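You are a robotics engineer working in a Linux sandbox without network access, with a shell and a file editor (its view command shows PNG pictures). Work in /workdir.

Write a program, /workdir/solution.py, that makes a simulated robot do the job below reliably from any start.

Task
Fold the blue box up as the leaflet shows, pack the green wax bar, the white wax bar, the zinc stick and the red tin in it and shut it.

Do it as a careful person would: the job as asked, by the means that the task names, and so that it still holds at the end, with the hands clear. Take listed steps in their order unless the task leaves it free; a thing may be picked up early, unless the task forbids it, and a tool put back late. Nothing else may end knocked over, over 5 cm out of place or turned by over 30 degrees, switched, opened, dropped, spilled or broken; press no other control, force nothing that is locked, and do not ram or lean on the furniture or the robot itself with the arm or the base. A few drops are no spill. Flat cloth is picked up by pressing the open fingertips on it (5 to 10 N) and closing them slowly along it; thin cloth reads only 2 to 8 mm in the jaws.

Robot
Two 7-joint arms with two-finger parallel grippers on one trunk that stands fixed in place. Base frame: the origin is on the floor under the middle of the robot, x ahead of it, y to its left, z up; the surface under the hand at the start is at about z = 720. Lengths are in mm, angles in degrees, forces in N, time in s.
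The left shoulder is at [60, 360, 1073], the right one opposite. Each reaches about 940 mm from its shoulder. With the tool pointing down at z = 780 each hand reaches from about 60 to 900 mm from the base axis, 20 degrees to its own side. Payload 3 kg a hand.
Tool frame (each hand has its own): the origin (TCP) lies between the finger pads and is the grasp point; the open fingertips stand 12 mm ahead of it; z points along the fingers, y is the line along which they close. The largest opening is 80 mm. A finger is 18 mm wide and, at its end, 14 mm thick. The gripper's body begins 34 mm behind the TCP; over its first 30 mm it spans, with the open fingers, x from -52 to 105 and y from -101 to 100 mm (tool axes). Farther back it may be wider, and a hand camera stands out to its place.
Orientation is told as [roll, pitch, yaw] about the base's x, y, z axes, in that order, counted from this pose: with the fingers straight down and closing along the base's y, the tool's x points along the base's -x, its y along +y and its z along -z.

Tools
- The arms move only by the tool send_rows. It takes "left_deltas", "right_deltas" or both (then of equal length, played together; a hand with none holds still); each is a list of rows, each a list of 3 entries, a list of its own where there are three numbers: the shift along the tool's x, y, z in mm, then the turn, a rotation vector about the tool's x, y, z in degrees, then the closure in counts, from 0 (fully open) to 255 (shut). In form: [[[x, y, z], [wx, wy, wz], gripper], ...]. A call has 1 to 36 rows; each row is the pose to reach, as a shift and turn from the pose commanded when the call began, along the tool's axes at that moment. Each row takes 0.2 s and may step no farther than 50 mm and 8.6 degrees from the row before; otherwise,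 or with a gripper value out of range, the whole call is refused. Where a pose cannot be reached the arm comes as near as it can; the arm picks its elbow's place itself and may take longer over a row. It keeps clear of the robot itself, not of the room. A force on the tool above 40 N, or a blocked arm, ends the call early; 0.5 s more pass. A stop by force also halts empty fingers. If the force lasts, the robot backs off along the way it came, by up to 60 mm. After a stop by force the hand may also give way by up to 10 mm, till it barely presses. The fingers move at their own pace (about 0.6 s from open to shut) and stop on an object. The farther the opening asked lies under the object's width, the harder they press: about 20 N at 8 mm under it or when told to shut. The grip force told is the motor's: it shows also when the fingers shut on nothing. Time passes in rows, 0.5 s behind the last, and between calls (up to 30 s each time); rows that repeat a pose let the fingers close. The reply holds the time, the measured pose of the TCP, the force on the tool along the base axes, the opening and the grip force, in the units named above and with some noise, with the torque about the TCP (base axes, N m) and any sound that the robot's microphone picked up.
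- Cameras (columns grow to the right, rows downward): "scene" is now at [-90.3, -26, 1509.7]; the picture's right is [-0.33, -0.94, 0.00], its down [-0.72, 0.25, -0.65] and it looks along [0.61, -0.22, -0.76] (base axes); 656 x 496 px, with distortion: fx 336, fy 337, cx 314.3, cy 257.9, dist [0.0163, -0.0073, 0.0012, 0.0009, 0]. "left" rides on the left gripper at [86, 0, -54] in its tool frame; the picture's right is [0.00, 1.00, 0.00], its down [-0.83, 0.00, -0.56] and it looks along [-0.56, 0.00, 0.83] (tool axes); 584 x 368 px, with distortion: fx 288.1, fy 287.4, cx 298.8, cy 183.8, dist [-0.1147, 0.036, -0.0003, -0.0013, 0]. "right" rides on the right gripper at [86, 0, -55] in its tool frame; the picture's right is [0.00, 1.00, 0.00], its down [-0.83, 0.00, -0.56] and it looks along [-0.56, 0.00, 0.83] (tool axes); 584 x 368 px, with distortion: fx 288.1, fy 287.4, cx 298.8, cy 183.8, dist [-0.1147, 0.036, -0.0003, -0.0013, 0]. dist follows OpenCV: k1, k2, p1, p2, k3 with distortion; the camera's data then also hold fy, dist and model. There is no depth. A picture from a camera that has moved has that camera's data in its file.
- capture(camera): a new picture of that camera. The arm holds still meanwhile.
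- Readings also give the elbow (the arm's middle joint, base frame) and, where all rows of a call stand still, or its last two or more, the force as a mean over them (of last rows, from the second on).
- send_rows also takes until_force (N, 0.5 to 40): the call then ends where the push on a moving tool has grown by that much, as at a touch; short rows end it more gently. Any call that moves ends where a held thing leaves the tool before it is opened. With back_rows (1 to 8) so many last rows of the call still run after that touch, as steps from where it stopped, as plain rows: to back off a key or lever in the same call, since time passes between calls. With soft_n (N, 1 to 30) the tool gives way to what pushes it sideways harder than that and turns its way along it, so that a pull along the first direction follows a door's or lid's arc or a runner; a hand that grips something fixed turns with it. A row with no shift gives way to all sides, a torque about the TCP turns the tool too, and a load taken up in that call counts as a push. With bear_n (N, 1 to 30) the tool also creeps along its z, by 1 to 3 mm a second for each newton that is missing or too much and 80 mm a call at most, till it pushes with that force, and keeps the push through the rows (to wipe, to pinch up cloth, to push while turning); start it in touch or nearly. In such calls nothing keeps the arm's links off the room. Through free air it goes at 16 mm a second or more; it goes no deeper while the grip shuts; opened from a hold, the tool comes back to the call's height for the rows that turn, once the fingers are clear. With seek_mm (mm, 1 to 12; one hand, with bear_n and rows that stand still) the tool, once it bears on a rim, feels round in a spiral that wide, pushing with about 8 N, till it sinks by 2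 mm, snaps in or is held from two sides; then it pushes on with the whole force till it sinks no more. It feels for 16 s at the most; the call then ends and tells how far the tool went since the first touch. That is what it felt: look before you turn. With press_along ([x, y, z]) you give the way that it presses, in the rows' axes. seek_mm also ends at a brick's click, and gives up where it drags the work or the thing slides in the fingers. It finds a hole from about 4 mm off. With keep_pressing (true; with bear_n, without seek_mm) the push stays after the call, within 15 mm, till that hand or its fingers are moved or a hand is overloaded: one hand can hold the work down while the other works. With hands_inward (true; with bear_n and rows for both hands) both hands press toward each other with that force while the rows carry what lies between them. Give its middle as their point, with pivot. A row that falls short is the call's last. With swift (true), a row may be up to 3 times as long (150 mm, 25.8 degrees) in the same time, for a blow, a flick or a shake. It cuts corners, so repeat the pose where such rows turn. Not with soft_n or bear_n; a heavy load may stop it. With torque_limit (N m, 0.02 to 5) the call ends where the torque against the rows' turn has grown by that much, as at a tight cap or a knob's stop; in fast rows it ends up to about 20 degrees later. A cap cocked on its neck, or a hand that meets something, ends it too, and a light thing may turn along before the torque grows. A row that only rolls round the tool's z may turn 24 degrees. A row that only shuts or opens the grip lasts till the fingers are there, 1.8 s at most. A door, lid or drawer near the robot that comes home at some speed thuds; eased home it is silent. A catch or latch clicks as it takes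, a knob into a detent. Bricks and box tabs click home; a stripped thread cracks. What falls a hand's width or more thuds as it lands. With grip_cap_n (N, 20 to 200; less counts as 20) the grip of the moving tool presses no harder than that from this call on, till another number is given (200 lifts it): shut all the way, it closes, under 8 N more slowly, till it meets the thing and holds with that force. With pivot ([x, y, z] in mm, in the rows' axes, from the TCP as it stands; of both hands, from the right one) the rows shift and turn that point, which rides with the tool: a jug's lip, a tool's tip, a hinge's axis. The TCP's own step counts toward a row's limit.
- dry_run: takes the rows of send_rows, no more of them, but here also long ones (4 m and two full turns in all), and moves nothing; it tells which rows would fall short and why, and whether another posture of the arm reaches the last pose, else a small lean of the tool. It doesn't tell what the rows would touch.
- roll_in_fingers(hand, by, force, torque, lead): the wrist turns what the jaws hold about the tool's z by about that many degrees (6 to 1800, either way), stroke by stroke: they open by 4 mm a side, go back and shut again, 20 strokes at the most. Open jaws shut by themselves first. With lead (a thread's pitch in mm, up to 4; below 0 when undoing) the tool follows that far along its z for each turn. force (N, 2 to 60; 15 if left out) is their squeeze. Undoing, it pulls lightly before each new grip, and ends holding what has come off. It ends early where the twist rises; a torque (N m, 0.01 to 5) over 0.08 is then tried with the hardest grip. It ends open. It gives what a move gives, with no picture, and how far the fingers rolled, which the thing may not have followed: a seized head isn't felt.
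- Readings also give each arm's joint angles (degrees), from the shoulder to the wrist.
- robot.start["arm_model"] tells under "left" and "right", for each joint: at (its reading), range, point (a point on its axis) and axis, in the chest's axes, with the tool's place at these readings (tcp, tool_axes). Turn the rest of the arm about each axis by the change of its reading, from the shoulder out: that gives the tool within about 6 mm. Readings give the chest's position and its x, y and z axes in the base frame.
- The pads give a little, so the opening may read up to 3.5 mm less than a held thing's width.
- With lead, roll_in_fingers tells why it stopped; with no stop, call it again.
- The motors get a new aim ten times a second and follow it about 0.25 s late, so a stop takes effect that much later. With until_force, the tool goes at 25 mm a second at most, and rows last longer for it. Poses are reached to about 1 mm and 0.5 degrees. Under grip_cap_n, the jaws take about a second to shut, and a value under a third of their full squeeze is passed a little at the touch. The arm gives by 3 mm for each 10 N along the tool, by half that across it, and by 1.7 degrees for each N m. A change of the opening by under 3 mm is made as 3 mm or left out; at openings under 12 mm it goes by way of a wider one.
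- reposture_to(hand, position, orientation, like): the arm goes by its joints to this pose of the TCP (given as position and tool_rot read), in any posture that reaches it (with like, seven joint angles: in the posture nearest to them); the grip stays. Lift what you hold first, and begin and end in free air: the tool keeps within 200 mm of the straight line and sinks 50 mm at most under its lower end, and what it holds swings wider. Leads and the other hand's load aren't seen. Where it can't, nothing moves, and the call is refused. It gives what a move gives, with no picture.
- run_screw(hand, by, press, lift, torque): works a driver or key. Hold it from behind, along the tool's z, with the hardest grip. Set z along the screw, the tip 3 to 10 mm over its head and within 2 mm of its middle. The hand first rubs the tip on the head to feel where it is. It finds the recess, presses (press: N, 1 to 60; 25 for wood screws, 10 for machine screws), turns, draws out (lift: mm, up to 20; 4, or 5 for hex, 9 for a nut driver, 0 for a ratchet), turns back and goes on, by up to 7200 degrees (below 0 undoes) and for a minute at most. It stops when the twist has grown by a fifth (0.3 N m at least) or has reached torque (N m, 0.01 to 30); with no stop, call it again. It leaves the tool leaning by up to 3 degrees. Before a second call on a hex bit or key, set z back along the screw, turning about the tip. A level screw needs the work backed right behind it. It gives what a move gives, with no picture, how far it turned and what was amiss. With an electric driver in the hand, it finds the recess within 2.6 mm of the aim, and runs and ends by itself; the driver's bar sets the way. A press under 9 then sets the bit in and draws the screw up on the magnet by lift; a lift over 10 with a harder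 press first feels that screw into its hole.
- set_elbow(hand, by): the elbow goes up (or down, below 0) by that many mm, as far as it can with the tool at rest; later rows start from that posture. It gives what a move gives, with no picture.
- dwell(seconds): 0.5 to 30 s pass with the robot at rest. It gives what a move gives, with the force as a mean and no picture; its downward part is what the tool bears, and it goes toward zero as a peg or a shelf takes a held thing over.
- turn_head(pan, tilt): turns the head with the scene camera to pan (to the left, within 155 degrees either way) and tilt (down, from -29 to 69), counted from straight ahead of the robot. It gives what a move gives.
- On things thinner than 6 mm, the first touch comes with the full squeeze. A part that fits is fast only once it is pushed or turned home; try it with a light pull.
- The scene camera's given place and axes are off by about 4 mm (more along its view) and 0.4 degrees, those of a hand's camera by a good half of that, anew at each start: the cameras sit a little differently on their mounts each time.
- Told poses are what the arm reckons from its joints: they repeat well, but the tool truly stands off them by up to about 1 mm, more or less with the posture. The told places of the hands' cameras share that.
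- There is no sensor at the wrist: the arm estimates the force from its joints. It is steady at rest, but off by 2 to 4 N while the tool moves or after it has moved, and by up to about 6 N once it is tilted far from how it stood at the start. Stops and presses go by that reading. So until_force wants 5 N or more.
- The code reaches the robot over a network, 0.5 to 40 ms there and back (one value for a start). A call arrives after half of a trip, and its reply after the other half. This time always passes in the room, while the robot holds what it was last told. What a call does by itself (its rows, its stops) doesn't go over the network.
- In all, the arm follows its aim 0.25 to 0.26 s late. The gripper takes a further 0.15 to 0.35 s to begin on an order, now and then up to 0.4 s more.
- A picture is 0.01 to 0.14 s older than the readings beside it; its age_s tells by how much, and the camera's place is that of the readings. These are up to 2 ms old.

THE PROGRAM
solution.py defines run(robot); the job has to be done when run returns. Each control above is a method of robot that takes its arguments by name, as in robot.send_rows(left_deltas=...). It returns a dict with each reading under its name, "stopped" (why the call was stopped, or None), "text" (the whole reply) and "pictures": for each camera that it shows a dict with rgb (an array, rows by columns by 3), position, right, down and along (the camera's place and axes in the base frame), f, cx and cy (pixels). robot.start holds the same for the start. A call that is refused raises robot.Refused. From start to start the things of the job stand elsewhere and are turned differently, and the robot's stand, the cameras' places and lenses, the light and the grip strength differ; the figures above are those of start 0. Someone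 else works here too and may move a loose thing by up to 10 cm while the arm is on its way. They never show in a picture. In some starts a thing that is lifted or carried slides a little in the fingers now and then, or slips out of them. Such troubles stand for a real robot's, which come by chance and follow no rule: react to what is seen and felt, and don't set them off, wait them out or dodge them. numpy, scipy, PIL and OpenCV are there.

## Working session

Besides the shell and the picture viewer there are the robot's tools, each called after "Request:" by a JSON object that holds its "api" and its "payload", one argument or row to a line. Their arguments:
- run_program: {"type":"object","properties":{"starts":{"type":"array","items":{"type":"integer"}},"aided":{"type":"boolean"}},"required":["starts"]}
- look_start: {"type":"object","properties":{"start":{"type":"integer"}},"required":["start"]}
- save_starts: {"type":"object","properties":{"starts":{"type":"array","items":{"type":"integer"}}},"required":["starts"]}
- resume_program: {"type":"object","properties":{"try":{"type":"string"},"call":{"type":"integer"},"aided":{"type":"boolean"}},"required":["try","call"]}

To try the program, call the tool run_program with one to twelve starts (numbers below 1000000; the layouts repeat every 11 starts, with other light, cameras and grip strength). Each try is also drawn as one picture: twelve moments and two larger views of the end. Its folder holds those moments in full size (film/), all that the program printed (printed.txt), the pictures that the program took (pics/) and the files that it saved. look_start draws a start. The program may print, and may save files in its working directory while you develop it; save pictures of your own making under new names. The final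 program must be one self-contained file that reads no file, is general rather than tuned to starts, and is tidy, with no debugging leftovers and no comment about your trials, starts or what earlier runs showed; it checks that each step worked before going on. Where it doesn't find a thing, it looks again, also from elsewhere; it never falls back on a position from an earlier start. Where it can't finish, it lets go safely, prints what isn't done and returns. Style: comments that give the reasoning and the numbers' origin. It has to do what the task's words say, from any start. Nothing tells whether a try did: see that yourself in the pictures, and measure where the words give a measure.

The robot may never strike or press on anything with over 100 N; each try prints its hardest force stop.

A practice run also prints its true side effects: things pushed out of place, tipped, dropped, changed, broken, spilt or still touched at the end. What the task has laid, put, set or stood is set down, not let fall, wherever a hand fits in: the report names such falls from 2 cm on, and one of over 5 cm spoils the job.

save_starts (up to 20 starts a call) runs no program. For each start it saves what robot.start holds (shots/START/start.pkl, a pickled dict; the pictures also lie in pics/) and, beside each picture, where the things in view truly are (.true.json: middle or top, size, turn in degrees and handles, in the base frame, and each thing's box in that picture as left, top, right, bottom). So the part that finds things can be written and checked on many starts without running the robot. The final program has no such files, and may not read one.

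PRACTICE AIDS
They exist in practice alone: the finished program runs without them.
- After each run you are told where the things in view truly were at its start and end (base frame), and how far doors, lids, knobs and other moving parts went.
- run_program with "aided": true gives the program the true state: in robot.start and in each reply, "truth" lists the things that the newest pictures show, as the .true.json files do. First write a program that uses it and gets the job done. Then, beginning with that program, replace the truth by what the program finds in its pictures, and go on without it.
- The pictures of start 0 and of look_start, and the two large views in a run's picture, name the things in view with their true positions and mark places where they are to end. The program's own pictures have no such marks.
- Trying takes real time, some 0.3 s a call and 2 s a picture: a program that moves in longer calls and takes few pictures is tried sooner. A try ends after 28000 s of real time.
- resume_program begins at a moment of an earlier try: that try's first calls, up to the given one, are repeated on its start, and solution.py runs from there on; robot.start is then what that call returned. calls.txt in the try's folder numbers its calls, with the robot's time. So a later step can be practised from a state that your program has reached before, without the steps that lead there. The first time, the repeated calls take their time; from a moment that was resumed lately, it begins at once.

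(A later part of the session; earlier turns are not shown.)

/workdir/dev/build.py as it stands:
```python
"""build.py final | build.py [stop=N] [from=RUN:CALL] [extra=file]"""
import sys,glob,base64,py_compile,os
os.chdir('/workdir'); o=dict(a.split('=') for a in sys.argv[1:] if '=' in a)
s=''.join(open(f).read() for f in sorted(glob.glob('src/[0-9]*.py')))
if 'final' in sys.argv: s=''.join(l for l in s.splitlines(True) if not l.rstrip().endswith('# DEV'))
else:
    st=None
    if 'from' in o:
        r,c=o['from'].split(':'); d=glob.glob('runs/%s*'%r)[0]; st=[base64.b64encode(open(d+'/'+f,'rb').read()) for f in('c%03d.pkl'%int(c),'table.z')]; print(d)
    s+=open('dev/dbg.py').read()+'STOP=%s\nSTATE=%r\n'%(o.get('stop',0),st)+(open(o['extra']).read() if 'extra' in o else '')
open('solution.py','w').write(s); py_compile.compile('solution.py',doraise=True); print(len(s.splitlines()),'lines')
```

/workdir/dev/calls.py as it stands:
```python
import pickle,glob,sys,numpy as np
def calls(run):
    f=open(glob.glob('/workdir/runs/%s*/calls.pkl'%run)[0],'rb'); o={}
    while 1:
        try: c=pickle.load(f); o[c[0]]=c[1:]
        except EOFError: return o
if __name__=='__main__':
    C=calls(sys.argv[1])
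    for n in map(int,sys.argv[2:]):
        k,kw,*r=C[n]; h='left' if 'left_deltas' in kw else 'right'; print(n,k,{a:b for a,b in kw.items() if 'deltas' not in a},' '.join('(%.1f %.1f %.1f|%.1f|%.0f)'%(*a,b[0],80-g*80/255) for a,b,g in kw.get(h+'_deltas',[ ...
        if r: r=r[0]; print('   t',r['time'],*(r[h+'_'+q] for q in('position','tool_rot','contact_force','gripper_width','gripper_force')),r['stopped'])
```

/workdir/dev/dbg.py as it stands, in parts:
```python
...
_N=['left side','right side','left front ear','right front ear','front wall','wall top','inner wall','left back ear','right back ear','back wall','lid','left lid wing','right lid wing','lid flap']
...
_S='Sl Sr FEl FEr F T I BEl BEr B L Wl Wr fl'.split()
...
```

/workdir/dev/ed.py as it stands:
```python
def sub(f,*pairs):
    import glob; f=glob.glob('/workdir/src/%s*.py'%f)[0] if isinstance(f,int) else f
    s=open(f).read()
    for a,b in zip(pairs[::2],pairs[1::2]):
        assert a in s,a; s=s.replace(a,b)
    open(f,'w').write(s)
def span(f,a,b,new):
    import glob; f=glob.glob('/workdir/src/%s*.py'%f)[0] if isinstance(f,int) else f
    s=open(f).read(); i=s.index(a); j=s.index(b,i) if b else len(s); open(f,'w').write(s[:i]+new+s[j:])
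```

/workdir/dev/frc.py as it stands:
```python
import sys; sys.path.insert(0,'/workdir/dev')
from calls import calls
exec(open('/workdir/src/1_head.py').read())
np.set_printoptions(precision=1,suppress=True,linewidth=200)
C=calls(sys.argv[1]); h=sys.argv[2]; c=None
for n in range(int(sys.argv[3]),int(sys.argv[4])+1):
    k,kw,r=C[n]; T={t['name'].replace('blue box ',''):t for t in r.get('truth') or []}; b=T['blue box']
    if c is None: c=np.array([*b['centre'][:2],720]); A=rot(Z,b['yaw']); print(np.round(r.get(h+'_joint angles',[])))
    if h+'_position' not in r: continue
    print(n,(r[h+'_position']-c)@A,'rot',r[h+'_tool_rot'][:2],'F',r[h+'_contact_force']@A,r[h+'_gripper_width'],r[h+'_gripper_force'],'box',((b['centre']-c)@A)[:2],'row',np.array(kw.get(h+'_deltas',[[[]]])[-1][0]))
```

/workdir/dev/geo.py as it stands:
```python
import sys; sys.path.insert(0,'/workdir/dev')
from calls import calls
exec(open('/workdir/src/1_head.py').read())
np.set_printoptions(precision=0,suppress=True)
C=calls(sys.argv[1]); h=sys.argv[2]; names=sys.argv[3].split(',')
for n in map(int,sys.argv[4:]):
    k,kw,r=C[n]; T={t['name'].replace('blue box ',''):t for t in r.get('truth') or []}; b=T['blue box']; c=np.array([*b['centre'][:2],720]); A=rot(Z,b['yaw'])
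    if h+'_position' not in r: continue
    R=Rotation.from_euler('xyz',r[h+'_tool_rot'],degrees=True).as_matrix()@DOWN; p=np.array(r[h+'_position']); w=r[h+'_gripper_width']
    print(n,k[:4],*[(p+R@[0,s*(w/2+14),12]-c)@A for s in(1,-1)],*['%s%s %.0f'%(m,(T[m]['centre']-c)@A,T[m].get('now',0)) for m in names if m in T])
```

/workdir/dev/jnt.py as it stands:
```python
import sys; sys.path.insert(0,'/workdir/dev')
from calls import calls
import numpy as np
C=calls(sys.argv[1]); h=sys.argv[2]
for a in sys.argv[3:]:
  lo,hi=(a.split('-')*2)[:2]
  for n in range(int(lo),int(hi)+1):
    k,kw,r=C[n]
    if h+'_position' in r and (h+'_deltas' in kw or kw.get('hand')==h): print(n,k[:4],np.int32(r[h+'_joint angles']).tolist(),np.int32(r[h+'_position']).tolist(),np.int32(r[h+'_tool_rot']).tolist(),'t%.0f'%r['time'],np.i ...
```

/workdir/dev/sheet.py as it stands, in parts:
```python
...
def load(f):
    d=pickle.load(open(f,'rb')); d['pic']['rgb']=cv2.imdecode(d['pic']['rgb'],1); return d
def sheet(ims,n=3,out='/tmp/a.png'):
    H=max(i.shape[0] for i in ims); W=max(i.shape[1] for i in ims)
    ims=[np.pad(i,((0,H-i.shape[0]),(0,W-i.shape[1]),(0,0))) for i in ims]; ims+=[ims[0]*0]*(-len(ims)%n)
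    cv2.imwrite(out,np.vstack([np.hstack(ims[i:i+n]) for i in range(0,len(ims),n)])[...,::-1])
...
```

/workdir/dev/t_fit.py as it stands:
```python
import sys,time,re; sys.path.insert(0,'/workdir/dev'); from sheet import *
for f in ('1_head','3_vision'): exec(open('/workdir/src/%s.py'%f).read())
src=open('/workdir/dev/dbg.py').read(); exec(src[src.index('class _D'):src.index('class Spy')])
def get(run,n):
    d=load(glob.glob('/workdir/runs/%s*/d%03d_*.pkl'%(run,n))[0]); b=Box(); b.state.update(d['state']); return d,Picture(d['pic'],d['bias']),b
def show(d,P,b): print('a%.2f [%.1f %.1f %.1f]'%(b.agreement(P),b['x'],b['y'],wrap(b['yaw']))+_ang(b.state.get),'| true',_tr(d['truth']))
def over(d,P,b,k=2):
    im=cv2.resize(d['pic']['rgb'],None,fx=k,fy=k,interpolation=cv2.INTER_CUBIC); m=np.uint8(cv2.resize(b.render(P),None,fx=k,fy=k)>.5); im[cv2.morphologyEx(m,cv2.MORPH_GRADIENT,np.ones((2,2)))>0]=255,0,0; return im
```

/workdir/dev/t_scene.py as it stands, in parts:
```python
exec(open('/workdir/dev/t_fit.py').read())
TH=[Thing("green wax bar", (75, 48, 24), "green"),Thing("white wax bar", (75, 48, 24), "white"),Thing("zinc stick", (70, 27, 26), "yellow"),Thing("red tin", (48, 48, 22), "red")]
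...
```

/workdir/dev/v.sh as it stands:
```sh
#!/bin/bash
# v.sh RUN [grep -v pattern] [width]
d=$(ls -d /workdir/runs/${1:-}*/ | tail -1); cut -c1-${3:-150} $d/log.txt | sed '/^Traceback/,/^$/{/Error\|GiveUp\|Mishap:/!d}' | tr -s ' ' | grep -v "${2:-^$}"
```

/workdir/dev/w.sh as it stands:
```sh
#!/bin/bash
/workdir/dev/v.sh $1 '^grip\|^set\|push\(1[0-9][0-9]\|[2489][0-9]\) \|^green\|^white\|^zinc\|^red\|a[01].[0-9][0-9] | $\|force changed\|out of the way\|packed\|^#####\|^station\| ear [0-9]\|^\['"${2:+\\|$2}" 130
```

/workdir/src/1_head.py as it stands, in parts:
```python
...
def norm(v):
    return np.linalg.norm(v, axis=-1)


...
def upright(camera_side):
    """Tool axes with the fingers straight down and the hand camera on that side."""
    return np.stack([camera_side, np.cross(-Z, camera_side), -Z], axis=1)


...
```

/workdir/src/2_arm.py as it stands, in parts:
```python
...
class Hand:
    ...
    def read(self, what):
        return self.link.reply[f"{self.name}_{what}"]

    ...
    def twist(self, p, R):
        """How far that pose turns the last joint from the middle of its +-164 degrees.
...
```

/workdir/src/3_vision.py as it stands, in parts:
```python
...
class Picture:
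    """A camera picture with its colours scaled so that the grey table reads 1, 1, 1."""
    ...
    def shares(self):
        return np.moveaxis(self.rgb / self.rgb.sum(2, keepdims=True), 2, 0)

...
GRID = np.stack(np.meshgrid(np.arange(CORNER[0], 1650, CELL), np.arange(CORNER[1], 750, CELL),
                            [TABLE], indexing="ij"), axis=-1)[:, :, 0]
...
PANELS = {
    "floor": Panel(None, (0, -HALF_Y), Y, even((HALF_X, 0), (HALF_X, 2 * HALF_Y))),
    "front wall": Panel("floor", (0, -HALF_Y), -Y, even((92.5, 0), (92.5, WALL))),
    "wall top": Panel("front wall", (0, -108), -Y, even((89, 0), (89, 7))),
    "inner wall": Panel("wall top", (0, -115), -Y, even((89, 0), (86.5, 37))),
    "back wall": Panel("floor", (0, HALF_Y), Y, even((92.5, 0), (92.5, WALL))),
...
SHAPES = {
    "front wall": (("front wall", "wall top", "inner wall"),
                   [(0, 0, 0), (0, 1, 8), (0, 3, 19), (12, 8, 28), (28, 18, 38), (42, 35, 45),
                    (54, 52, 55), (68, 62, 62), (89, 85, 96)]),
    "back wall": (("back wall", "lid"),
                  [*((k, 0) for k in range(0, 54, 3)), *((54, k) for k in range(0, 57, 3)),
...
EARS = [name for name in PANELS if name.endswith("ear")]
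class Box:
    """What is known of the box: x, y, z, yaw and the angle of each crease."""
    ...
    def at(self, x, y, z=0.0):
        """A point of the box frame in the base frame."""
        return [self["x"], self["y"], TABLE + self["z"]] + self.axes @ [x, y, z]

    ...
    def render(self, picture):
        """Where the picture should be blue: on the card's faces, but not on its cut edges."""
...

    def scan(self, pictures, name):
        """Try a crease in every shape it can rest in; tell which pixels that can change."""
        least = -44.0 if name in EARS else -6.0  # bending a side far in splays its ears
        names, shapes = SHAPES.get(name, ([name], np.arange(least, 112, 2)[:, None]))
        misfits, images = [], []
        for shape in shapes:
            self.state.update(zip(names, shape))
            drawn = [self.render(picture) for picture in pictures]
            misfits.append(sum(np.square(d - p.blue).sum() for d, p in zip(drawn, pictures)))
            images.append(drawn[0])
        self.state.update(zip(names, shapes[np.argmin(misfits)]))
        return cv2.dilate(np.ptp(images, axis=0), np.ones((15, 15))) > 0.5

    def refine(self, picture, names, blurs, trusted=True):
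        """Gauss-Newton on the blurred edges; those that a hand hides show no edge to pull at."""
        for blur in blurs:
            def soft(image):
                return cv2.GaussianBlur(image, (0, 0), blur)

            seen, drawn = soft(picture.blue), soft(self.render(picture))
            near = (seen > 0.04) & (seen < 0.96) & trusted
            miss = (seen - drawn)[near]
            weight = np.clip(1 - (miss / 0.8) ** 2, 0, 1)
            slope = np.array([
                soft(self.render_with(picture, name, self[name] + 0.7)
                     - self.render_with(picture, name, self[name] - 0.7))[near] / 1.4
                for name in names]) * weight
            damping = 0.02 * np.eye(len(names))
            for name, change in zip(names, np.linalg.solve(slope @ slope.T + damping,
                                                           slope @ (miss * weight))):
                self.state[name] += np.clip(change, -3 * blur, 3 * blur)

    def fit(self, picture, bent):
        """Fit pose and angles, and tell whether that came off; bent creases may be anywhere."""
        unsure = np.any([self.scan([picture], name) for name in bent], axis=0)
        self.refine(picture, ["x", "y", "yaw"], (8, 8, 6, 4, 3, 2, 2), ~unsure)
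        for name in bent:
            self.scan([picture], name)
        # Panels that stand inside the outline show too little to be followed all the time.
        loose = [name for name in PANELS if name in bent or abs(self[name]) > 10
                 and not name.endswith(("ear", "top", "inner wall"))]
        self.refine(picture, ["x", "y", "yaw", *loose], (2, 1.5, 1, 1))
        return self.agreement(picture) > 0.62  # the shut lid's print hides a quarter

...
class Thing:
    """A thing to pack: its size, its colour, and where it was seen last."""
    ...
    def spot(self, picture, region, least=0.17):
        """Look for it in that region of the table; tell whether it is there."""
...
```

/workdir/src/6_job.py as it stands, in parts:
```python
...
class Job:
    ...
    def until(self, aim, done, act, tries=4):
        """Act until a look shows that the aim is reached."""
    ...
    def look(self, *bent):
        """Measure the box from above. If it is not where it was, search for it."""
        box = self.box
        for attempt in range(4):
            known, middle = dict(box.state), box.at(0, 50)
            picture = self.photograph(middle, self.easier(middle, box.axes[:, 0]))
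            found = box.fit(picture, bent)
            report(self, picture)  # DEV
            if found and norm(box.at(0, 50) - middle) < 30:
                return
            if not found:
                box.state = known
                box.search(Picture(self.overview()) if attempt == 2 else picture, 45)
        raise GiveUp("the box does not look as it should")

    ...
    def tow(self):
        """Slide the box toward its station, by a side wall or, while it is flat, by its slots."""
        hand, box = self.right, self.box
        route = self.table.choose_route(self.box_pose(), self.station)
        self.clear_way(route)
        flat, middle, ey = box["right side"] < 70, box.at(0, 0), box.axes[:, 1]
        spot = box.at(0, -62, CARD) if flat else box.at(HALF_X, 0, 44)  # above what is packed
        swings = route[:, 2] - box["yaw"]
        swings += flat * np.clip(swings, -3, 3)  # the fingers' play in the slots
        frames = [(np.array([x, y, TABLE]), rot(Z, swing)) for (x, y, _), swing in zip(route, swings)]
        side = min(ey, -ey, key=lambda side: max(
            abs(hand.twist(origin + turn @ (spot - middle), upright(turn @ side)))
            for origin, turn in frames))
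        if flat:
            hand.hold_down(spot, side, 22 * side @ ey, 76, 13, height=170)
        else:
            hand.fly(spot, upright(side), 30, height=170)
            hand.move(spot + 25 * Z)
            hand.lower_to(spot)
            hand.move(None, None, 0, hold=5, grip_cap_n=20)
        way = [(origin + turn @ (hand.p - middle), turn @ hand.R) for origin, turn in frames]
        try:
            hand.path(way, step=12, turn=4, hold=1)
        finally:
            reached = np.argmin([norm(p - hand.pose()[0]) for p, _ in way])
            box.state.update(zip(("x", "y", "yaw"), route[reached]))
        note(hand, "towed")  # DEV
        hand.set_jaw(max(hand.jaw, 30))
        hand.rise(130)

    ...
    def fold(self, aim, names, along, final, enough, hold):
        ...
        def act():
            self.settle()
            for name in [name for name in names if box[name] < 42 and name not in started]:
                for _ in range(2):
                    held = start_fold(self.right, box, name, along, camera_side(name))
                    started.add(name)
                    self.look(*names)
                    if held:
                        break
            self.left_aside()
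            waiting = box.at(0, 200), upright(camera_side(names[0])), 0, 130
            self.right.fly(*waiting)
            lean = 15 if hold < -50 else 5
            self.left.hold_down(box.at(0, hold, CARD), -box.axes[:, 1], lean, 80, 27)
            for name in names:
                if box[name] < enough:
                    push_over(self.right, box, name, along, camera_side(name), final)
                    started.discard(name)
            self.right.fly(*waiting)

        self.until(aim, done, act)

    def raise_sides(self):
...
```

Request:
{"api": "run_program", "payload": {
  "starts": [9],
  "aided": true
}}

```text
start 9: the program ran to its end; ended at 482 s after 246 calls; force stops 2, the hardest at 44 N; side effects: none; picture: runs/090_start9/film.png
truly, at the start (base frame, mm): blue box middle [463.0, -449.0, 721.0], turned -60.0 degrees; green wax bar middle [517.0, -91.0, 732.0], turned -121.0 degrees; blue box inside top [464.0, -448.0, 723.0], turned -60.0 degrees; white wax bar middle [526.0, -208.0, 732.0], turned -75.0 degrees; zinc stick middle [601.0, -627.0, 733.0], turned 60.0 degrees; red tin middle [497.0, -765.0, 731.0], turned -70.0 degrees; blue box right front ear middle [441.0, -590.0, 721.0], turned to 0.0 degrees (shut 90.0, open 0.0); blue box right side middle [519.0, -545.0, 721.0], turned to 0.0 degrees (shut 90.0, open 0.0); blue box front wall middle [386.0, -493.0, 721.0], turned to -0.0 degrees (shut 90.0, open 0.0); blue box wall top middle [366.0, -505.0, 721.0], turned to -0.0 degrees (shut 90.0, open 0.0); blue box inner wall middle [347.0, -516.0, 721.0], turned to -0.0 degrees (shut 90.0, open 0.0); blue box right back ear middle [595.0, -501.0, 721.0], turned to 0.0 degrees (shut 90.0, open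 0.0); blue box back wall middle [540.0, -404.0, 721.0], turned to -0.0 degrees (shut 90.0, open 0.0); blue box left front ear middle [329.0, -398.0, 721.0], turned to -0.0 degrees (shut 90.0, open 0.0); blue box left side middle [407.0, -353.0, 721.0], turned to 0.0 degrees (shut 90.0, open 0.0); blue box left back ear middle [484.0, -309.0, 721.0], turned to 0.0 degrees (shut 90.0, open 0.0)
truly, at the end (base frame, mm): blue box middle [461.0, -133.0, 722.0], turned 176.0 degrees; green wax bar middle [402.0, 101.0, 732.0], turned -98.0 degrees; blue box inside top [461.0, -134.0, 723.0], turned 176.0 degrees; white wax bar middle [573.0, 92.0, 732.0], turned -53.0 degrees; zinc stick middle [798.0, -376.0, 733.0], turned 85.0 degrees; red tin middle [497.0, -765.0, 731.0], turned -70.0 degrees; blue box back wall middle [455.0, -221.0, 722.0], turned to -0.0 degrees (shut 90.0, open 0.0); blue box left back ear middle [566.0, -228.0, 722.0], turned to 0.0 degrees (shut 90.0, open 0.0); blue box left side middle [572.0, -140.0, 722.0], turned to 0.1 degrees (shut 90.0, open 0.0); blue box right side middle [369.0, -126.0, 741.0], turned to 87.9 degrees (shut 90.0, open 0.0); blue box right back ear middle [358.0, -213.0, 741.0], turned to -13.3 degrees (shut 90.0, open 0.0); blue box lid middle [450.0, -304.0, 722.0], turned to 0.0 degrees (shut 90.0, open 0.0); blue box left lid wing middle [551.0, -314.0, 722.0], turned to 0.0 degrees (shut 90.0, open 0.0); blue box front wall middle [467.0, -44.0, 722.0], turned to -0.0 degrees (shut 90.0, open 0.0); blue box left front ear middle [578.0, -50.0, 722.0], turned to 0.5 degrees (shut 90.0, open 0.0); blue box wall top middle [469.0, -21.0, 722.0], turned to 0.4 degrees (shut 90.0, open 0.0)
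truly, parts that move: blue box right front ear turns from 90 (shut) to 0 (open) degrees: 0 at the start, -29.5 to 0 on the way, -12.9 at the end; blue box right side turns from 90 (shut) to 0 (open) degrees: 0 at the start, 0 to 148.7 on the way, 87.9 at the end; blue box front wall turns from 90 (shut) to 0 (open) degrees: -0 at the start, -0.1 to 0.5 on the way, -0 at the end; blue box wall top turns from 90 (shut) to 0 (open) degrees: -0 at the start, -0 to 0.4 on the way, 0.4 at the end; blue box inner wall turns from 90 (shut) to 0 (open) degrees: -0 at the start, -0 to -0 on the way, -0 at the end; blue box right back ear turns from 90 (shut) to 0 (open) degrees: 0 at the start, -30.2 to 0 on the way, -13.3 at the end; blue box back wall turns from 90 (shut) to 0 (open) degrees: -0 at the start, -0.3 to 0.1 on the way, -0 at the end; blue box left front ear turns from 90 (shut) to 0 (open) degrees: -0 at the start, -0 to 0.5 on the way, 0.5 at the end
Getting the white wax bar out of the way: stopped in row 3 (right hand): the held thing left the tool; the commanded pose is now the measured one
Getting the sides upright: stopped in row 1 (right hand): the force on the tool passed its limit at 44 N (the readings are from after the stop); the commanded pose is now the measured one
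Stopped: could not get the sides upright. Not done: raise the sides; fold the front ears in; roll the front wall over; fold the back ears in; fold the wings, the flap and the back wall; pack the four things; shut the lid.
```

```bash
cd /workdir; dev/w.sh 089 'roll \| push\|shut[0-9]\|bite' | head -120; grep station runs/089*/log.txt
```

```text
ls: cannot access '/workdir/runs/089*/': No such file or directory
cut: /log.txt: No such file or directory
grep: runs/089*/log.txt: No such file or directory
```

```bash
cd /workdir && dev/v.sh 090 'push1[0-9][0-9]' | head -120
```

```text
##### find the box and the things call 0 t0
station [ 470. -130. 176.] bias [-2.9 3.1 5.2] head error [2.1 3.5 0. ]
##### raise the sides call 8 t16
green 10 0.68 (-282 225)
== the green wax bar out of the way t19
grip 47.2 17.1
set green wax bar short 0.3 47.2
green 24 0.68 (-506 221)
white 26 0.61 (-177 174)
== the white wax bar out of the way t46
grip 47.2 16.7
 ! 32 row 3 (right): the held thing left the tool
MISHAP stopped in row 3 (right hand): the held thing left the tool; the comma | carry
white 38 0.61 (-178 174)
== the white wax bar out of the way t63
grip 47.2 16.9
set white wax bar short 0.2 47.2
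white 52 0.60 (-414 364)
zinc 54 0.68 (223 30)
== the zinc stick out of the way t91
grip 25.9 17.7
set zinc stick short 0.0 25.9
zinc 68 0.71 (103 324)
look 71 a0.92 BEr-5 | [463 -449 -60]
== the sides upright t123
== the box to where both arms reach it t123
 ! 77 right out of reach, approached as far as the arm can: row 11 (row 11: joint 2, 7 at its end (1 is at the shoulder); short by 7.0 mm and 5.0 de
look 82 a0.91 | [454 -455 -90]
== the box to where both arms reach it t151
 ! 89 row 17 (right): the force passed its limit at 40 N
look 94 a0.93 | [455 -354 -123]
== the box to where both arms reach it t173
 towed 102 r -2 -65 16 F 3 4 13 w76 [465 -132 176]
look 108 a0.92 | 
 ! 115 row 1 (right): the force passed its limit at 44 N
MISHAP stopped in row 1 (right hand): the force on the tool passed its limit | start_fold
look 120 a0.94 Sl46 Sr25 FEl41 FEr55 BEl-5 BEr27 | [459 -131 176]
== the sides upright t220
 bite 128 r 91 44 14 F 0 3 31 w74 [463 -131 176]
 lifted 0 132 r 82 46 25 F 1 1 24 w64 Sr12
look 140 a0.94 Sr17 | [459 -133 176]
 bite 147 r 92 44 14 F 5 -1 27 w72 [461 -132 176]
 lifted 0 151 r 82 44 26 F 1 2 22 w64 Sr53
look 159 a0.90 Sr21 | Sr28
 push41 169 r -134 45 26 F -3 0 -0 w0 
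 push74 170 r -115 45 37 F -1 1 -1 w0 
 over 0.3 174 r -78 45 30 F -3 1 -1 w0 
 push41 180 r 136 45 26 F 1 0 -0 w0 Sr39
 push74 181 r 117 45 38 F 2 -1 -1 w0 Sr71
 over 0.4 186 r 79 45 28 F 8 2 9 w0 Sr149 FEr-30 BEr-30
look 196 a0.96 Sr89 FEr-15 BEl19 BEr-15 | Sr88 BEr-13
== the sides upright t378
 push41 206 r -134 45 25 F -3 0 -1 w0 FEr-13
 push74 207 r -116 45 38 F -2 -1 1 w0 
 over 0.3 211 r -78 45 30 F -2 -0 -0 w0 
look 221 a0.95 Sl42 BEl23 | 
== the sides upright t431
 push41 231 r -134 45 25 F -1 -1 0 w0 
 push74 232 r -115 45 37 F -0 1 -1 w0 
 over -0.0 236 r -78 45 29 F 0 -1 1 w0 
look 246 a0.97 | 
 raise GiveUp(f"could not get {aim}")
<run_path>.GiveUp: could not get the sides upright
```

```bash
cd /workdir && python3 dev/frc.py 090 right 110 116; python3 dev/frc.py 090 right 123 132; python3 dev/geo.py 090 right 'right side' 127 128 129 130 131;  python3 dev/jnt.py 090 right 114 127-131 146-150; python3 dev/geo.py 090 right 'right side' 146 147 148 149 150
```

```text
[ -6.  24.  24. 129. -16.  33. -56.]
110 [-100.5   45.8  109.6] rot [2.7, 0.0] F [ 1.6 -1.5 -0.2] 74.9 0.0 box [0. 0.] row []
111 [-100.7   45.6   20.3] rot [2.9, 0.0] F [ 0.8 -0.   0.4] 74.9 0.1 box [0. 0.] row [-0.  -4.7 89.7]
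112 [-91.7  45.2  13.8] rot [1.6, -0.2] F [ 4.3  1.6 14.1] 75.2 1.5 box [2.  0.1] row [ 0.   8.8 12.2]
113 [-91.7  45.1  13.7] rot [1.6, 0.0] F [ 5.   1.9 25.1] 75.2 1.1 box [2.  0.1] row [0.5 1.  6. ]
114 [-91.7  45.2  13.7] rot [1.5, 0.0] F [ 2.8  1.5 28.6] 75.2 0.9 box [2.  0.1] row [0.6 1.2 1.4]
115 [-91.2  45.2  14. ] rot [1.8, -0.1] F [ 2.5 -1.8  3.2] 71.3 0.0 box [5.  0.3] row [-0.   0.5  0. ]
116 [-91.5  45.6  15.8] rot [1.9, -0.1] F [ 2.3 -0.8  0.2] 71.3 0.2 box [5.  0.3] row [-0.   0.1 -2. ]
[ 37.  24. -12. 158. -41.  -5. -18.]
123 [99.6 43.4 20. ] rot [-2.9, 0.2] F [ 1.4 -3.4  1. ] 74.9 0.0 box [0. 0.] row [ 0.   4.7 89.7]
124 [89.9 42.8 14. ] rot [-1.7, 0.1] F [ 5.   3.8 15.3] 74.5 0.0 box [-4.  -0.3] row [-0.  -8.8 12.2]
125 [89.8 43.  13.9] rot [-1.7, -0.3] F [ 6.   0.5 30.8] 74.5 0.1 box [-4.  -0.3] row [2.2 1.1 5.7]
126 [89.7 43.  13.9] rot [-1.7, -0.4] F [ 0.2 -4.4 24.3] 74.5 0.1 box [-4.  -0.3] row [ 1.2  1.3 -0.8]
127 [89.7 43.  13.9] rot [-1.7, -0.4] F [ 0.9 -3.5 30.3] 74.9 0.0 box [-4.  -0.3] row [-0.3 -0.3  2. ]
128 [89.8 43.  13.9] rot [-1.7, -0.5] F [ 1.9 -0.7 32.3] 73.8 17.6 box [-4.  -0.3] row [ 0.  -0.5  0. ]
129 [88.1 43.6 17.6] rot [4.1, -0.6] F [ 5.2 -4.7 26.2] 73.4 18.0 box [-4.  -0.3] row [ 0.5 -1.5 -5.1]
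130 [85.4 43.7 22.1] rot [10.5, -0.4] F [ 6.4 -4.3 28.8] 71.6 16.5 box [-4.  -0.3] row [-0.3 -2.  -4.8]
131 [80.7 44.2 25.1] rot [16.5, -0.3] F [ 2.5 -2.4 24.7] 64.4 0.1 box [-3.  -0.2] row [-0.2 -2.  -5.8]
132 [80.7 44.4 25.1] rot [16.5, -0.2] F [ 2.6 -2.3 24.5] 64.4 0.0 box [-3.  -0.2] row []
127 send [145.  43.   0.] [42. 44.  3.] right side[111.  -1.   2.] 0
128 send [144.  43.   0.] [43. 44.  3.] right side[111.  -1.   2.] 0
129 send [143.  43.   9.] [42. 44.  2.] right side[111.  -0.   5.] 11
130 send [141.  43.  19.] [43. 44.  1.] right side[109.  -0.  10.] 24
131 send [131.  44.  27.] [43. 45.  0.] right side[111.  -0.   6.] 12
114 send [1, 36, 15, 126, -24, 20, -48] [552, -182, 733] [1, 0, 85] t213 
127 send [29, 25, -6, 155, -41, -3, -20] [366, -167, 733] [-1, 0, 85] t236 
128 send [29, 25, -6, 155, -41, -3, -20] [366, -167, 733] [-1, 0, 85] t242 
129 send [7, 24, 13, 154, -35, 6, -29] [368, -168, 737] [4, 0, 85] t244 
130 send [-6, 26, 27, 152, -27, 15, -38] [370, -168, 742] [10, 0, 85] t246 
131 send [-13, 28, 33, 148, -21, 24, -45] [375, -169, 745] [16, 0, 85] t248 
146 send [28, 25, -6, 155, -47, -2, -15] [365, -170, 734] [-1, 0, 85] t276 
147 send [28, 25, -6, 155, -48, -2, -14] [364, -169, 733] [-1, 0, 85] t282 
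148 send [3, 25, 17, 154, -38, 8, -27] [366, -170, 738] [4, 0, 85] t284 
149 send [-9, 26, 29, 151, -29, 16, -37] [370, -170, 742] [11, 0, 85] t286 
150 send [-16, 29, 36, 148, -23, 25, -44] [374, -170, 746] [17, 0, 85] t288 
146 send [144.  43.   0.] [41. 44.  4.] right side[111.  -1.   6.] 12
147 send [144.  44.   0.] [43. 45.  3.] right side[111.  -0.   6.] 13
148 send [141.  44.  11.] [43. 45.  2.] right side[109.  -0.  10.] 26
149 send [137.  44.  20.] [43. 45.  1.] right side[107.  -1.  14.] 40
150 send [132.  44.  28.] [44. 45.  1.] right side[103.  -1.  17.] 53
```

```bash
cd /workdir && python3 dev/jnt.py 090 right 73-77 84-89 96-102;  python3 dev/frc.py 090 right 29 35
```

```text
73 repo [-97, -40, 89, 149, 31, 54, 112] [406, -481, 890] [0, -22, -150] t134 [-54, 25, 35, 120, -21, 35, 130]
74 send [-121, -51, 123, 144, 55, 41, 103] [406, -481, 745] [0, -22, -150] t136 
75 send [-122, -52, 124, 143, 56, 40, 102] [405, -480, 736] [0, -22, -150] t137 
76 send [-122, -52, 124, 143, 56, 40, 102] [406, -481, 736] [0, -22, -150] t138 
77 send [-98, -98, 108, 141, 90, 95, 119] [387, -448, 736] [0, -21, 177] t141 
84 repo [-45, -4, 32, 151, -3, 53, -191] [389, -454, 889] [0, -22, 180] t156 [-50, 25, 35, 120, -21, 35, -195]
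85 send [-45, 24, 25, 147, -32, 35, -169] [388, -453, 745] [0, -22, 179] t158 
86 send [-44, 26, 24, 147, -33, 34, -168] [388, -453, 736] [0, -22, 180] t160 
87 send [-44, 26, 24, 146, -33, 34, -168] [389, -453, 736] [0, -22, -180] t161 
88 send [-44, 26, 24, 146, -33, 34, -168] [389, -453, 736] [0, -22, -179] t162 
89 send [-38, 29, 33, 150, -14, 25, -138] [403, -313, 736] [0, -21, 147] t166 
96 repo [0, -5, 1, 153, 16, 51, -157] [400, -317, 890] [0, -22, 147] t179 [-27, 25, 35, 120, -21, 35, -139]
97 send [3, 21, 1, 150, 27, 28, -168] [400, -317, 745] [0, -21, 147] t181 
98 send [2, 23, 2, 149, 27, 27, -168] [400, -317, 736] [0, -22, 147] t182 
99 send [2, 23, 2, 149, 27, 27, -168] [400, -317, 736] [0, -21, 147] t184 
100 send [2, 23, 2, 149, 27, 27, -168] [400, -317, 736] [0, -21, 147] t185 
101 send [17, 35, 20, 131, 68, 6, -119] [474, -71, 736] [0, -21, 84] t193 
102 send [17, 35, 20, 130, 69, 5, -118] [476, -65, 736] [0, -21, 83] t194 
[  6.  26.  10. 137. -14.  18. -76.]
29 [-177.1  175.9   53.4] rot [0.1, 0.0] F [-0.2 -0.5 -1.1] 69.8 0.0 box [0. 0.] row [  0.   0. 117.]
30 [-176.9  176.5   23.2] rot [0.1, 0.0] F [-0.7  0.2 -0.6] 69.8 0.1 box [0. 0.] row [ 0.  0. 30.]
31 [-176.9  176.5   23.2] rot [0.1, 0.0] F [-0.6  0.2 -0.6] 47.2 16.7 box [0. 0.] row [0. 0. 0.]
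32 [-177.3  176.1   59.3] rot [0.0, 0.0] F [-0.8 -0.4 -0.2] 39.2 0.0 box [0. 0.] row [  0.   0. -36.]
33 [-177.3  176.3   61.2] rot [-0.1, 0.0] F [-1.2 -0.9 -0.9] 39.2 0.1 box [0. 0.] row [ 0.  0. -2.]
34 [-177.3  176.3   61.3] rot [-0.1, 0.0] F [-1.2 -0.8 -0.7] 51.1 0.1 box [0. 0.] row [0. 0. 0.]
35 [-177.5  175.6  169.8] rot [-0.1, -0.1] F [-0.5 -1.  -1.3] 51.1 0.0 box [0. 0.] row [   0.     0.  -108.7]
```

```bash
cd /workdir && python3 - <<'E'
exec(open('dev/ed.py').read())
span(3,'    def scan(self, pictures, name):','    def refine(','''    def scan(self, picture, name):
        """Try a crease in every shape it can rest in; tell which pixels that can change."""
        angles = np.arange(-6.0, 112, 2)
        if name in EARS:  # they are straight until their side is bent far in, which splays them
            angles = np.arange(-44.0, 112, 2) if self[PANELS[name].parent] > 70 else np.zeros(1)
        names, shapes = SHAPES.get(name, ([name], angles[:, None]))
        images = []
        for shape in shapes:
            self.state.update(zip(names, shape))
            images.append(self.render(picture))
        best = np.argmin([np.square(image - picture.blue).sum() for image in images])
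        self.state.update(zip(names, shapes[best]))
        return cv2.dilate(np.ptp(images, axis=0), np.ones((15, 15))) > 0.5

''')
sub(3,'self.scan([picture], name)','self.scan(picture, name)')
sub(6,'''        side = min(ey, -ey, key=lambda side: max(
            abs(hand.twist(origin + turn @ (spot - middle), upright(turn @ side)))
            for origin, turn in frames))
''','''
        def stretch(side):
            """How far the wrist can follow the route, and how easily."""
            twists = np.abs([hand.twist(origin + turn @ (spot - middle), upright(turn @ side))
                             for origin, turn in frames])
            return np.cumprod(twists < 135).sum(), -twists.max()

        side = max(ey, -ey, key=stretch)
        frames = frames[:stretch(side)[0]]
''','''        box = self.box
        for attempt in range(4):
            known, middle = dict(box.state), box.at(0, 50)
''','''        box = self.box
        y = 170 if "lid flap" in bent else 50  # from afar, a half raised flap would look flat
        for attempt in range(4):
            known, middle = dict(box.state), box.at(0, y)
''','if found and norm(box.at(0, 50) - middle) < 30:','if found and norm(box.at(0, y) - middle) < 30:',
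'if box[name] < 42 and name not in started','if box[name] < 65 and name not in started','        self.until(aim, done, act)\n','        self.until(aim, done, act, tries=6)\n')
E
cat > dev/t_refit.py <<'E'
# t_refit.py RUN:N:bent,bent ...
exec(open('/workdir/dev/t_fit.py').read())
for a in sys.argv[1:]:
    r,n,bent=a.split(':'); d,P,b=get(r,int(n)); bent=[_N[_S.index(k)] for k in bent.split(',') if k]; b.fit(P,bent); print(r,n,end=' '); show(d,P,b)
E
S=Sl,Sr,FEl,FEr,BEl,BEr; python3 dev/t_refit.py 090:71:$S 090:120:$S 090:140:$S 090:159:$S 090:196:$S 090:221:$S 085:180:$S; python3 dev/build.py
```

```text
090 71 a0.92 [463.7 -448.1 -60.1] S-1/1 FE-2/-1 BE1/-5 | true [463 -449 -60]
090 120 a0.92 [459.7 -130.4 175.6] S-1/1 FE-1/-2 BE-2/-3 | true [459 -131 176]
090 140 a0.92 [459.1 -133.1 175.6] S-0/14 FE-1/-1 BE-2/-6 | true [459 -133 176] S0/12
090 159 a0.87 [460.8 -132.2 175.6] S-1/23 FE-1/0 BE-2/1 | true [461 -133 176] S0/28
090 196 a0.95 [461.7 -132.4 176.1] S-1/88 FE-1/-15 BE-3/-15 | true [461 -133 176] S0/88 BE0/-13
090 221 a0.94 [461.6 -132.4 176.1] S-1/88 FE0/-15 BE-2/-15 | true [461 -133 176] S0/88 BE0/-13
085 180 a0.97 [497.2 -272.7 179.7] S90/89 FE-19/-16 BE-21/-17 | true [497 -272 180] S90/89 FE-18/? BE-19/-15
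1651 lines
```

```bash
cd /workdir && cat > /tmp/c.py <<'E'
exec(open('/workdir/dev/t_fit.py').read())
import json
TH=[Thing("green wax bar", (75, 48, 24), "green"),Thing("white wax bar", (75, 48, 24), "white"),Thing("zinc stick", (70, 27, 26), "yellow"),Thing("red tin", (48, 48, 22), "red")]
ims=[]
for s in range(100,120):
    st=pickle.load(open('shots/%d/start.pkl'%s,'rb')); line='%d'%s
    for cam in('scene','right'):
        P=Picture(st['pictures'][cam]); T={t['name']:t for t in (lambda j:j if isinstance(j,list) else j['things'])(json.load(open('shots/%d/pics/000_%s.true.json'%(s,cam))))}
        line+=' | %s f%.0f'%(cam[0],P.data['f'])
        if 'blue box' in T:
            b=Box(); t=T['blue box']; b.state.update(x=t['centre'][0],y=t['centre'][1],yaw=t['yaw']); m=(cv2.erode(b.render(P),np.ones((7,7)))>.99); r,g,bl=P.shares(); m&=bl-r>.05
            line+=' br%.2f bg%.2f'%(np.median((bl-r)[m]),np.median((bl-g)[m]))
        for th in TH:
            t=T.get(th.name)
            if t: th.spot(P,norm(GRID-t['centre'])<20); line+=' %.2f'%th.score
            else: line+='   - '
    print(line); ims.append(cv2.resize(st['pictures']['right']['rgb'],None,fx=.5,fy=.5,interpolation=cv2.INTER_AREA))
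sheet(ims,4)
E
python3 /tmp/c.py
```

```text
100 | s f291 br0.25 bg0.14 0.93 0.50 0.63 0.36 | r f288 br0.24 bg0.15 0.89 0.59 0.76 0.43
101 | s f325 br0.25 bg0.14 0.86 0.51 0.65 0.37 | r f288 br0.25 bg0.15 -0.00 0.61 0.70 0.33
102 | s f326 br0.25 bg0.14 0.92 0.57 0.63 0.39 | r f288 br0.24 bg0.15 0.67 0.51 0.87 0.51
103 | s f267 br0.25 bg0.14 0.92 0.61 0.60 0.39 | r f288 br0.25 bg0.15 0.94 0.44 0.69 0.36
104 | s f324 br0.25 bg0.14 0.98 0.55 0.65 0.48 | r f288 br0.25 bg0.14 0.00 0.00 0.71 0.11
105 | s f310 br0.25 bg0.15 0.60 0.55 0.68 0.34 | r f288 br0.24 bg0.15 0.39 0.13 0.67 0.62
106 | s f298 br0.25 bg0.14 0.67 0.59 0.88 0.00 | r f288 br0.24 bg0.15 0.62 0.54 0.92 0.44
107 | s f303 br0.25 bg0.15 0.79 0.56 0.82 0.38 | r f288 br0.25 bg0.15 0.51 0.56 0.92 0.46
108 | s f344 br0.25 bg0.14 0.63 0.54 0.84 0.51 | r f288 br0.25 bg0.15 0.59 0.59 0.91 0.48
109 | s f266 br0.24 bg0.14 0.93 0.52 0.34 0.24 | r f288 br0.23 bg0.14 -0.00 0.13 0.62 0.41
110 | s f329 br0.24 bg0.14 0.91 0.57 0.56 0.26 | r f288 br0.24 bg0.15 0.89 0.06 0.65 0.31
111 | s f265 br0.25 bg0.14 0.95 0.60 0.49 0.32 | r f288 br0.24 bg0.14 0.85 0.52 0.64 0.41
112 | s f350 br0.25 bg0.15 0.89 0.60 0.68 0.26 | r f288 br0.24 bg0.15 0.00 0.01 0.67 0.36
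113 | s f344 br0.24 bg0.14 0.92 0.56 0.74 0.44 | r f288 br0.25 bg0.15 0.41 0.44 0.94 0.56
114 | s f275 br0.25 bg0.14 0.92 0.57 0.52 0.41 | r f288 br0.24 bg0.14 0.90 0.62 0.54 0.48
115 | s f337 br0.25 bg0.14 0.96 0.57 0.62 0.50 | r f288 br0.25 bg0.15 0.43 0.58 0.59 0.53
116 | s f308 br0.25 bg0.14 0.53 0.52 0.63 0.46 | r f288 br0.24 bg0.15 0.18 0.06 0.69 0.61
117 | s f307 br0.25 bg0.14 0.63 0.55 0.85 0.29 | r f288 br0.24 bg0.14 -0.00 0.00 0.94 0.46
118 | s f336 br0.25 bg0.15 0.80 0.48 0.88 0.40 | r f288 br0.24 bg0.15 0.00 0.00 0.93 0.44
119 | s f311 br0.25 bg0.15 0.69 0.58 0.82 0.43 | r f288 br0.24 bg0.14 0.16 0.56 0.93 0.49
```

Request:
{"api": "run_program", "payload": {
  "starts": [9],
  "aided": true
}}

```text
start 9: the program ran to its end; ended at 1177 s after 653 calls; force stops 3, the hardest at 46 N; side effects: none; picture: runs/091_start9/film.png
truly, at the start (base frame, mm): blue box middle [463.0, -449.0, 721.0], turned -60.0 degrees; green wax bar middle [517.0, -91.0, 732.0], turned -121.0 degrees; blue box inside top [464.0, -448.0, 723.0], turned -60.0 degrees; white wax bar middle [526.0, -208.0, 732.0], turned -75.0 degrees; zinc stick middle [601.0, -627.0, 733.0], turned 60.0 degrees; red tin middle [497.0, -765.0, 731.0], turned -70.0 degrees; blue box right front ear middle [441.0, -590.0, 721.0], turned to 0.0 degrees (shut 90.0, open 0.0); blue box right side middle [519.0, -545.0, 721.0], turned to 0.0 degrees (shut 90.0, open 0.0); blue box front wall middle [386.0, -493.0, 721.0], turned to -0.0 degrees (shut 90.0, open 0.0); blue box wall top middle [366.0, -505.0, 721.0], turned to -0.0 degrees (shut 90.0, open 0.0); blue box inner wall middle [347.0, -516.0, 721.0], turned to -0.0 degrees (shut 90.0, open 0.0); blue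 box right back ear middle [595.0, -501.0, 721.0], turned to 0.0 degrees (shut 90.0, open 0.0); blue box back wall middle [540.0, -404.0, 721.0], turned to -0.0 degrees (shut 90.0, open 0.0); blue box left front ear middle [329.0, -398.0, 721.0], turned to -0.0 degrees (shut 90.0, open 0.0); blue box left side middle [407.0, -353.0, 721.0], turned to 0.0 degrees (shut 90.0, open 0.0); blue box left back ear middle [484.0, -309.0, 721.0], turned to 0.0 degrees (shut 90.0, open 0.0)
truly, at the end (base frame, mm): blue box middle [464.0, -144.0, 721.0], turned 174.0 degrees; green wax bar middle [402.0, 101.0, 732.0], turned -98.0 degrees; blue box inside top [464.0, -145.0, 723.0], turned 174.0 degrees; white wax bar middle [573.0, 92.0, 732.0], turned -52.0 degrees; zinc stick middle [798.0, -377.0, 733.0], turned 85.0 degrees; red tin middle [497.0, -765.0, 731.0], turned -70.0 degrees; blue box left back ear middle [526.0, -215.0, 741.0], turned to 92.9 degrees (shut 90.0, open 0.0); blue box left side middle [555.0, -154.0, 741.0], turned to 89.8 degrees (shut 90.0, open 0.0); blue box wall top middle [471.0, -78.0, 761.0], turned to 87.7 degrees (shut 90.0, open 0.0); blue box right back ear middle [388.0, -200.0, 741.0], turned to 94.2 degrees (shut 90.0, open 0.0); blue box back wall middle [454.0, -232.0, 722.0], turned to 0.0 degrees (shut 90.0, open 0.0); blue box inner wall middle [471.0, -82.0, 742.0], turned to 91.3 degrees (shut 90.0, open 0.0); blue box left front ear middle [538.0, -86.0, 741.0], turned to 89.5 degrees (shut 90.0, open 0.0); blue box front wall middle [472.0, -75.0, 741.0], turned to 89.2 degrees (shut 90.0, open 0.0); blue box right side middle [373.0, -134.0, 741.0], turned to 89.7 degrees (shut 90.0, open 0.0); blue box left lid wing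 middle [530.0, -327.0, 736.0], turned to 93.9 degrees (shut 90.0, open 0.0)
truly, parts that move: blue box right front ear turns from 90 (shut) to 0 (open) degrees: 0 at the start, -31.4 to 147.6 on the way, 89.5 at the end; blue box right side turns from 90 (shut) to 0 (open) degrees: 0 at the start, 0 to 149.1 on the way, 89.7 at the end; blue box front wall turns from 90 (shut) to 0 (open) degrees: -0 at the start, -0.1 to 91.6 on the way, 89.2 at the end; blue box wall top turns from 90 (shut) to 0 (open) degrees: -0 at the start, -0 to 98.1 on the way, 87.7 at the end; blue box inner wall turns from 90 (shut) to 0 (open) degrees: -0 at the start, -0.1 to 108.6 on the way, 91.3 at the end; blue box right back ear turns from 90 (shut) to 0 (open) degrees: 0 at the start, -32.1 to 159.3 on the way, 94.2 at the end; blue box back wall turns from 90 (shut) to 0 (open) degrees: -0 at the start, -0.4 to 1.1 on the way, 0 at the end; blue box left front ear turns from 90 (shut) to 0 (open) degrees: -0 at the start, -42.3 to 149.9 on the way, 89.5 at the end
Getting the green wax bar out of the way: stopped in row 10 (right hand): the held thing left the tool; the commanded pose is now the measured one
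Getting the sides upright: stopped in row 3 (right hand): the force on the tool passed its limit at 46 N (the readings are from after the stop); the commanded pose is now the measured one
Getting the sides upright: stopped in row 4 (right hand): the force on the tool passed its limit at 40 N (the readings are from after the stop); the commanded pose is now the measured one
Getting the back ears folded in: the right arm falls short
Getting the back ears folded in: the right arm falls short
Getting the wings folded: stopped in row 3 (right hand): the arm was blocked; the commanded pose is now the measured one
Getting the wings folded: the right arm falls short
Getting the wings folded: the right arm falls short
Getting the wings folded: the right arm falls short
Getting the wings folded: the right arm falls short
Getting the wings folded: the right arm falls short
Stopped: could not get the wings folded. Not done: fold the wings, the flap and the back wall; pack the four things; shut the lid.
```

```bash
cd /workdir; dev/w.sh '' 'roll \| push\|shut[0-9]\|bite' | head -120
```

```text
ls: cannot access '/workdir/runs/^grip\|^set\|push\(1[0-9][0-9]\|[2489][0-9]\)': No such file or directory
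ls: cannot access '\|^green\|^white\|^zinc\|^red\|a[01].[0-9][0-9]': No such file or directory
ls: cannot access '|': No such file or directory
ls: cannot access '$\|force': No such file or directory
ls: cannot access 'changed\|out': No such file or directory
ls: cannot access 'of': No such file or directory
ls: cannot access 'the': No such file or directory
ls: cannot access 'way\|packed\|^#####\|^station\|': No such file or directory
ls: cannot access 'ear': No such file or directory
ls: cannot access '[0-9]\|^\[\|roll': No such file or directory
ls: cannot access '\|': No such file or directory
ls: cannot access 'push\|shut[0-9]\|bite*/': No such file or directory
cut: /log.txt: No such file or directory
```

```bash
cd /workdir && sed -i 's#v.sh $1#v.sh "$1"#' dev/w.sh; dev/v.sh 091 'roll \| push\|shut[0-9]\|bite\|a[01].[0-9][0-9] | $\|^grip\|^set\| ear [0-9]' 220 | sed 's/ out of reach, approached as far as the arm can//; s/ at its end (1 is at the shoulder)//' | cut -c1-150 | head -130
```

```text
##### find the box and the things call 0 t0
station [ 470. -130. 176.] bias [-3. 3.3 5.2] head error [2. 3.5 0. ]
##### raise the sides call 8 t16
green 10 0.68 (-282 225)
== the green wax bar out of the way t19
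 ! 17 row 10 (right): the held thing left the tool
MISHAP stopped in row 10 (right hand): the held thing left the tool; the comm | carry
green 23 0.67 (-410 223)
green 25 0.67 (-410 223)
== the green wax bar out of the way t41
green 39 0.67 (-506 221)
white 41 0.61 (-177 173)
== the white wax bar out of the way t66
white 55 0.59 (-414 364)
zinc 57 0.67 (223 30)
== the zinc stick out of the way t94
zinc 71 0.70 (104 324)
look 74 a0.91 BEr-6 | [463 -449 -60]
== the sides upright t125
== the box to where both arms reach it t125
 ! 81 row 34 (right): the force passed its limit at 40 N
look 86 a0.89 | [426 -424 -166]
== the box to where both arms reach it t149
 towed 94 r -3 -64 18 F 3 6 14 w76 [460 -158 179]
== the box to where both arms reach it t177
 towed 106 r -3 -65 17 F 3 7 14 w76 [469 -133 174]
 lifted 1 123 r -83 46 28 F -3 -0 29 w68 Sl42
look 131 a0.88 Sl19 | [465 -135 174] Sl20
 lifted 0 141 r 82 45 26 F -3 0 23 w62 [465 -135 174] Sr11
look 149 a0.87 Sr13 | 
 lifted 1 160 r 82 45 26 F -2 -1 24 w66 Sr52
look 168 a0.80 Sr22 | Sr28
 ! 178 row 3 (right): the force passed its limit at 46 N
look 190 a0.82 BEl-3 BEr5 | 
== the sides upright t351
 ! 200 row 4 (right): the force passed its limit at 40 N
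== the sides upright t390
 over -0.6 230 r -78 45 28 F -7 1 12 w0 Sl152 FEl-42 BEl-43
 over -0.4 243 r 79 45 28 F 8 -1 10 w0 Sr149 FEr-31 BEr-32
look 253 a0.97 Sl91 Sr89 FEl-22 FEr-17 BEl-22 BEr-17 | Sr88 BEl-20 BEr-15
##### fold the front ears in call 253 t475
== the front ears folded in t479
look 292 a0.98 FEl88 FEr86 | Sl90 Sr89 FEl88 FEr85
== the front wall rolled over and locked t557
 lifted 1 306 l -1 -102 28 F -1 -1 29 w68 T15 I28
look 314 a0.98 I19 | [464 -140 175]
== the front wall rolled over and locked t602
 ! 349 heard: click, click
look 357 a0.99 F87 T85 I96 | 
== the front wall rolled over and locked t671
 wall top 364 l -0 -69 54 F 3 -2 22 w80 T88 I91
##### fold the back ears in call 369 t690
== the back ears folded in t692
 wall top 377 l -0 -70 55 F 1 0 23 w80 
 ! 390 right: row 1 (row 1: the arm would meet the robot's body; short by 11.0 mm and 0.0 degrees)
MISHAP the right arm falls short | fold_ear
look 400 a0.98 BEl94 | BEl93
== the back ears folded in t746
 wall top 407 l -1 -70 56 F -0 1 24 w80 
 ! 410 right: row 1 (row 1: the arm would meet the robot's body; short by 11.0 mm and 0.0 degrees)
MISHAP the right arm falls short | fold_ear
== the back ears folded in t778
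 wall top 426 l -1 -70 56 F 3 -1 26 w80 
look 444 a0.96 BEr97 | BEr94
##### fold the wings, the flap and the back wall call 444 t826
== the wings folded t828
 lifted 1 457 r -72 163 26 F -2 -1 26 w67 Wl43
look 465 a0.96 Wl15 Wr-5 | [462 -142 174]
 lifted 1 476 r 74 162 24 F 4 1 25 w66 Wr39
look 484 a0.94 Wr9 | 
 over -0.1 501 r -80 163 23 F -1 2 -0 w0 Wl158
 ! 506 the right forearm leant on something, up to 15 N | row 3 (right): the arm was blocked
 ! 507 the right forearm leant on something, up to 9 N
 ! 513 left: row 1 (row 1: the arm would meet the other arm; short by 15.0 mm and 0.0 degrees)
 ! 516 left: row 1 (row 1: the arm would meet the other arm; short by 33.0 mm and 0.0 degrees)
 ! 519 left: row 1 (row 1: the arm would meet the other arm; short by 32.0 mm and 0.0 degrees)
 ! 520 left: row 1 (row 1: the arm would meet the other arm; short by 30.0 mm and 0.0 degrees)
look 524 a0.95 Wl97 | Wl94
== the wings folded t974
 ! 534 right: row 4 (row 4: joint 4; short by 17.0 mm and 1.0 degrees)
 ! 537 right: row 1 (row 1: joint 4; short by 29.0 mm and 0.0 degrees)
 ! 540 right: row 1 (row 1: joint 4; short by 28.0 mm and 0.0 degrees)
 ! 543 right: row 1 (row 1: joint 4; short by 27.0 mm and 0.0 degrees)
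look 550 a0.94 Wr6 | 
== the wings folded t1014
 ! 559 right: row 4 (row 4: joint 4; short by 17.0 mm and 1.0 degrees)
 ! 562 right: row 1 (row 1: joint 4; short by 28.0 mm and 0.0 degrees)
 ! 565 right: row 1 (row 1: joint 4; short by 28.0 mm and 0.0 degrees)
 ! 568 right: row 1 (row 1: joint 4; short by 27.0 mm and 0.0 degrees)
== the wings folded t1053
 ! 585 right: row 4 (row 4: joint 4; short by 17.0 mm and 1.0 degrees)
 ! 588 right: row 1 (row 1: joint 4; short by 29.0 mm and 0.0 degrees)
 ! 591 right: row 1 (row 1: joint 4; short by 28.0 mm and 0.0 degrees)
 ! 594 right: row 1 (row 1: joint 4; short by 27.0 mm and 0.0 degrees)
== the wings folded t1094
 ! 611 right: row 4 (row 4: joint 4; short by 18.0 mm and 1.0 degrees)
 ! 614 right: row 1 (row 1: joint 4; short by 25.0 mm and 0.0 degrees)
 ! 617 right: row 1 (row 1: joint 4; short by 26.0 mm and 0.0 degrees)
 ! 620 right: row 1 (row 1: joint 4; short by 24.0 mm and 0.0 degrees)
look 627 a0.95 | [464 -143 174]
== the wings folded t1137
 ! 637 right: row 4 (row 4: joint 4; short by 17.0 mm and 1.0 degrees)
 ! 640 right: row 1 (row 1: joint 4; short by 28.0 mm and 0.0 degrees)
 ! 643 right: row 1 (row 1: joint 4; short by 28.0 mm and 0.0 degrees)
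 ! 646 right: row 1 (row 1: joint 4; short by 27.0 mm and 0.0 degrees)
 raise GiveUp(f"could not get {aim}")
<run_path>.GiveUp: could not get the wings folded
```

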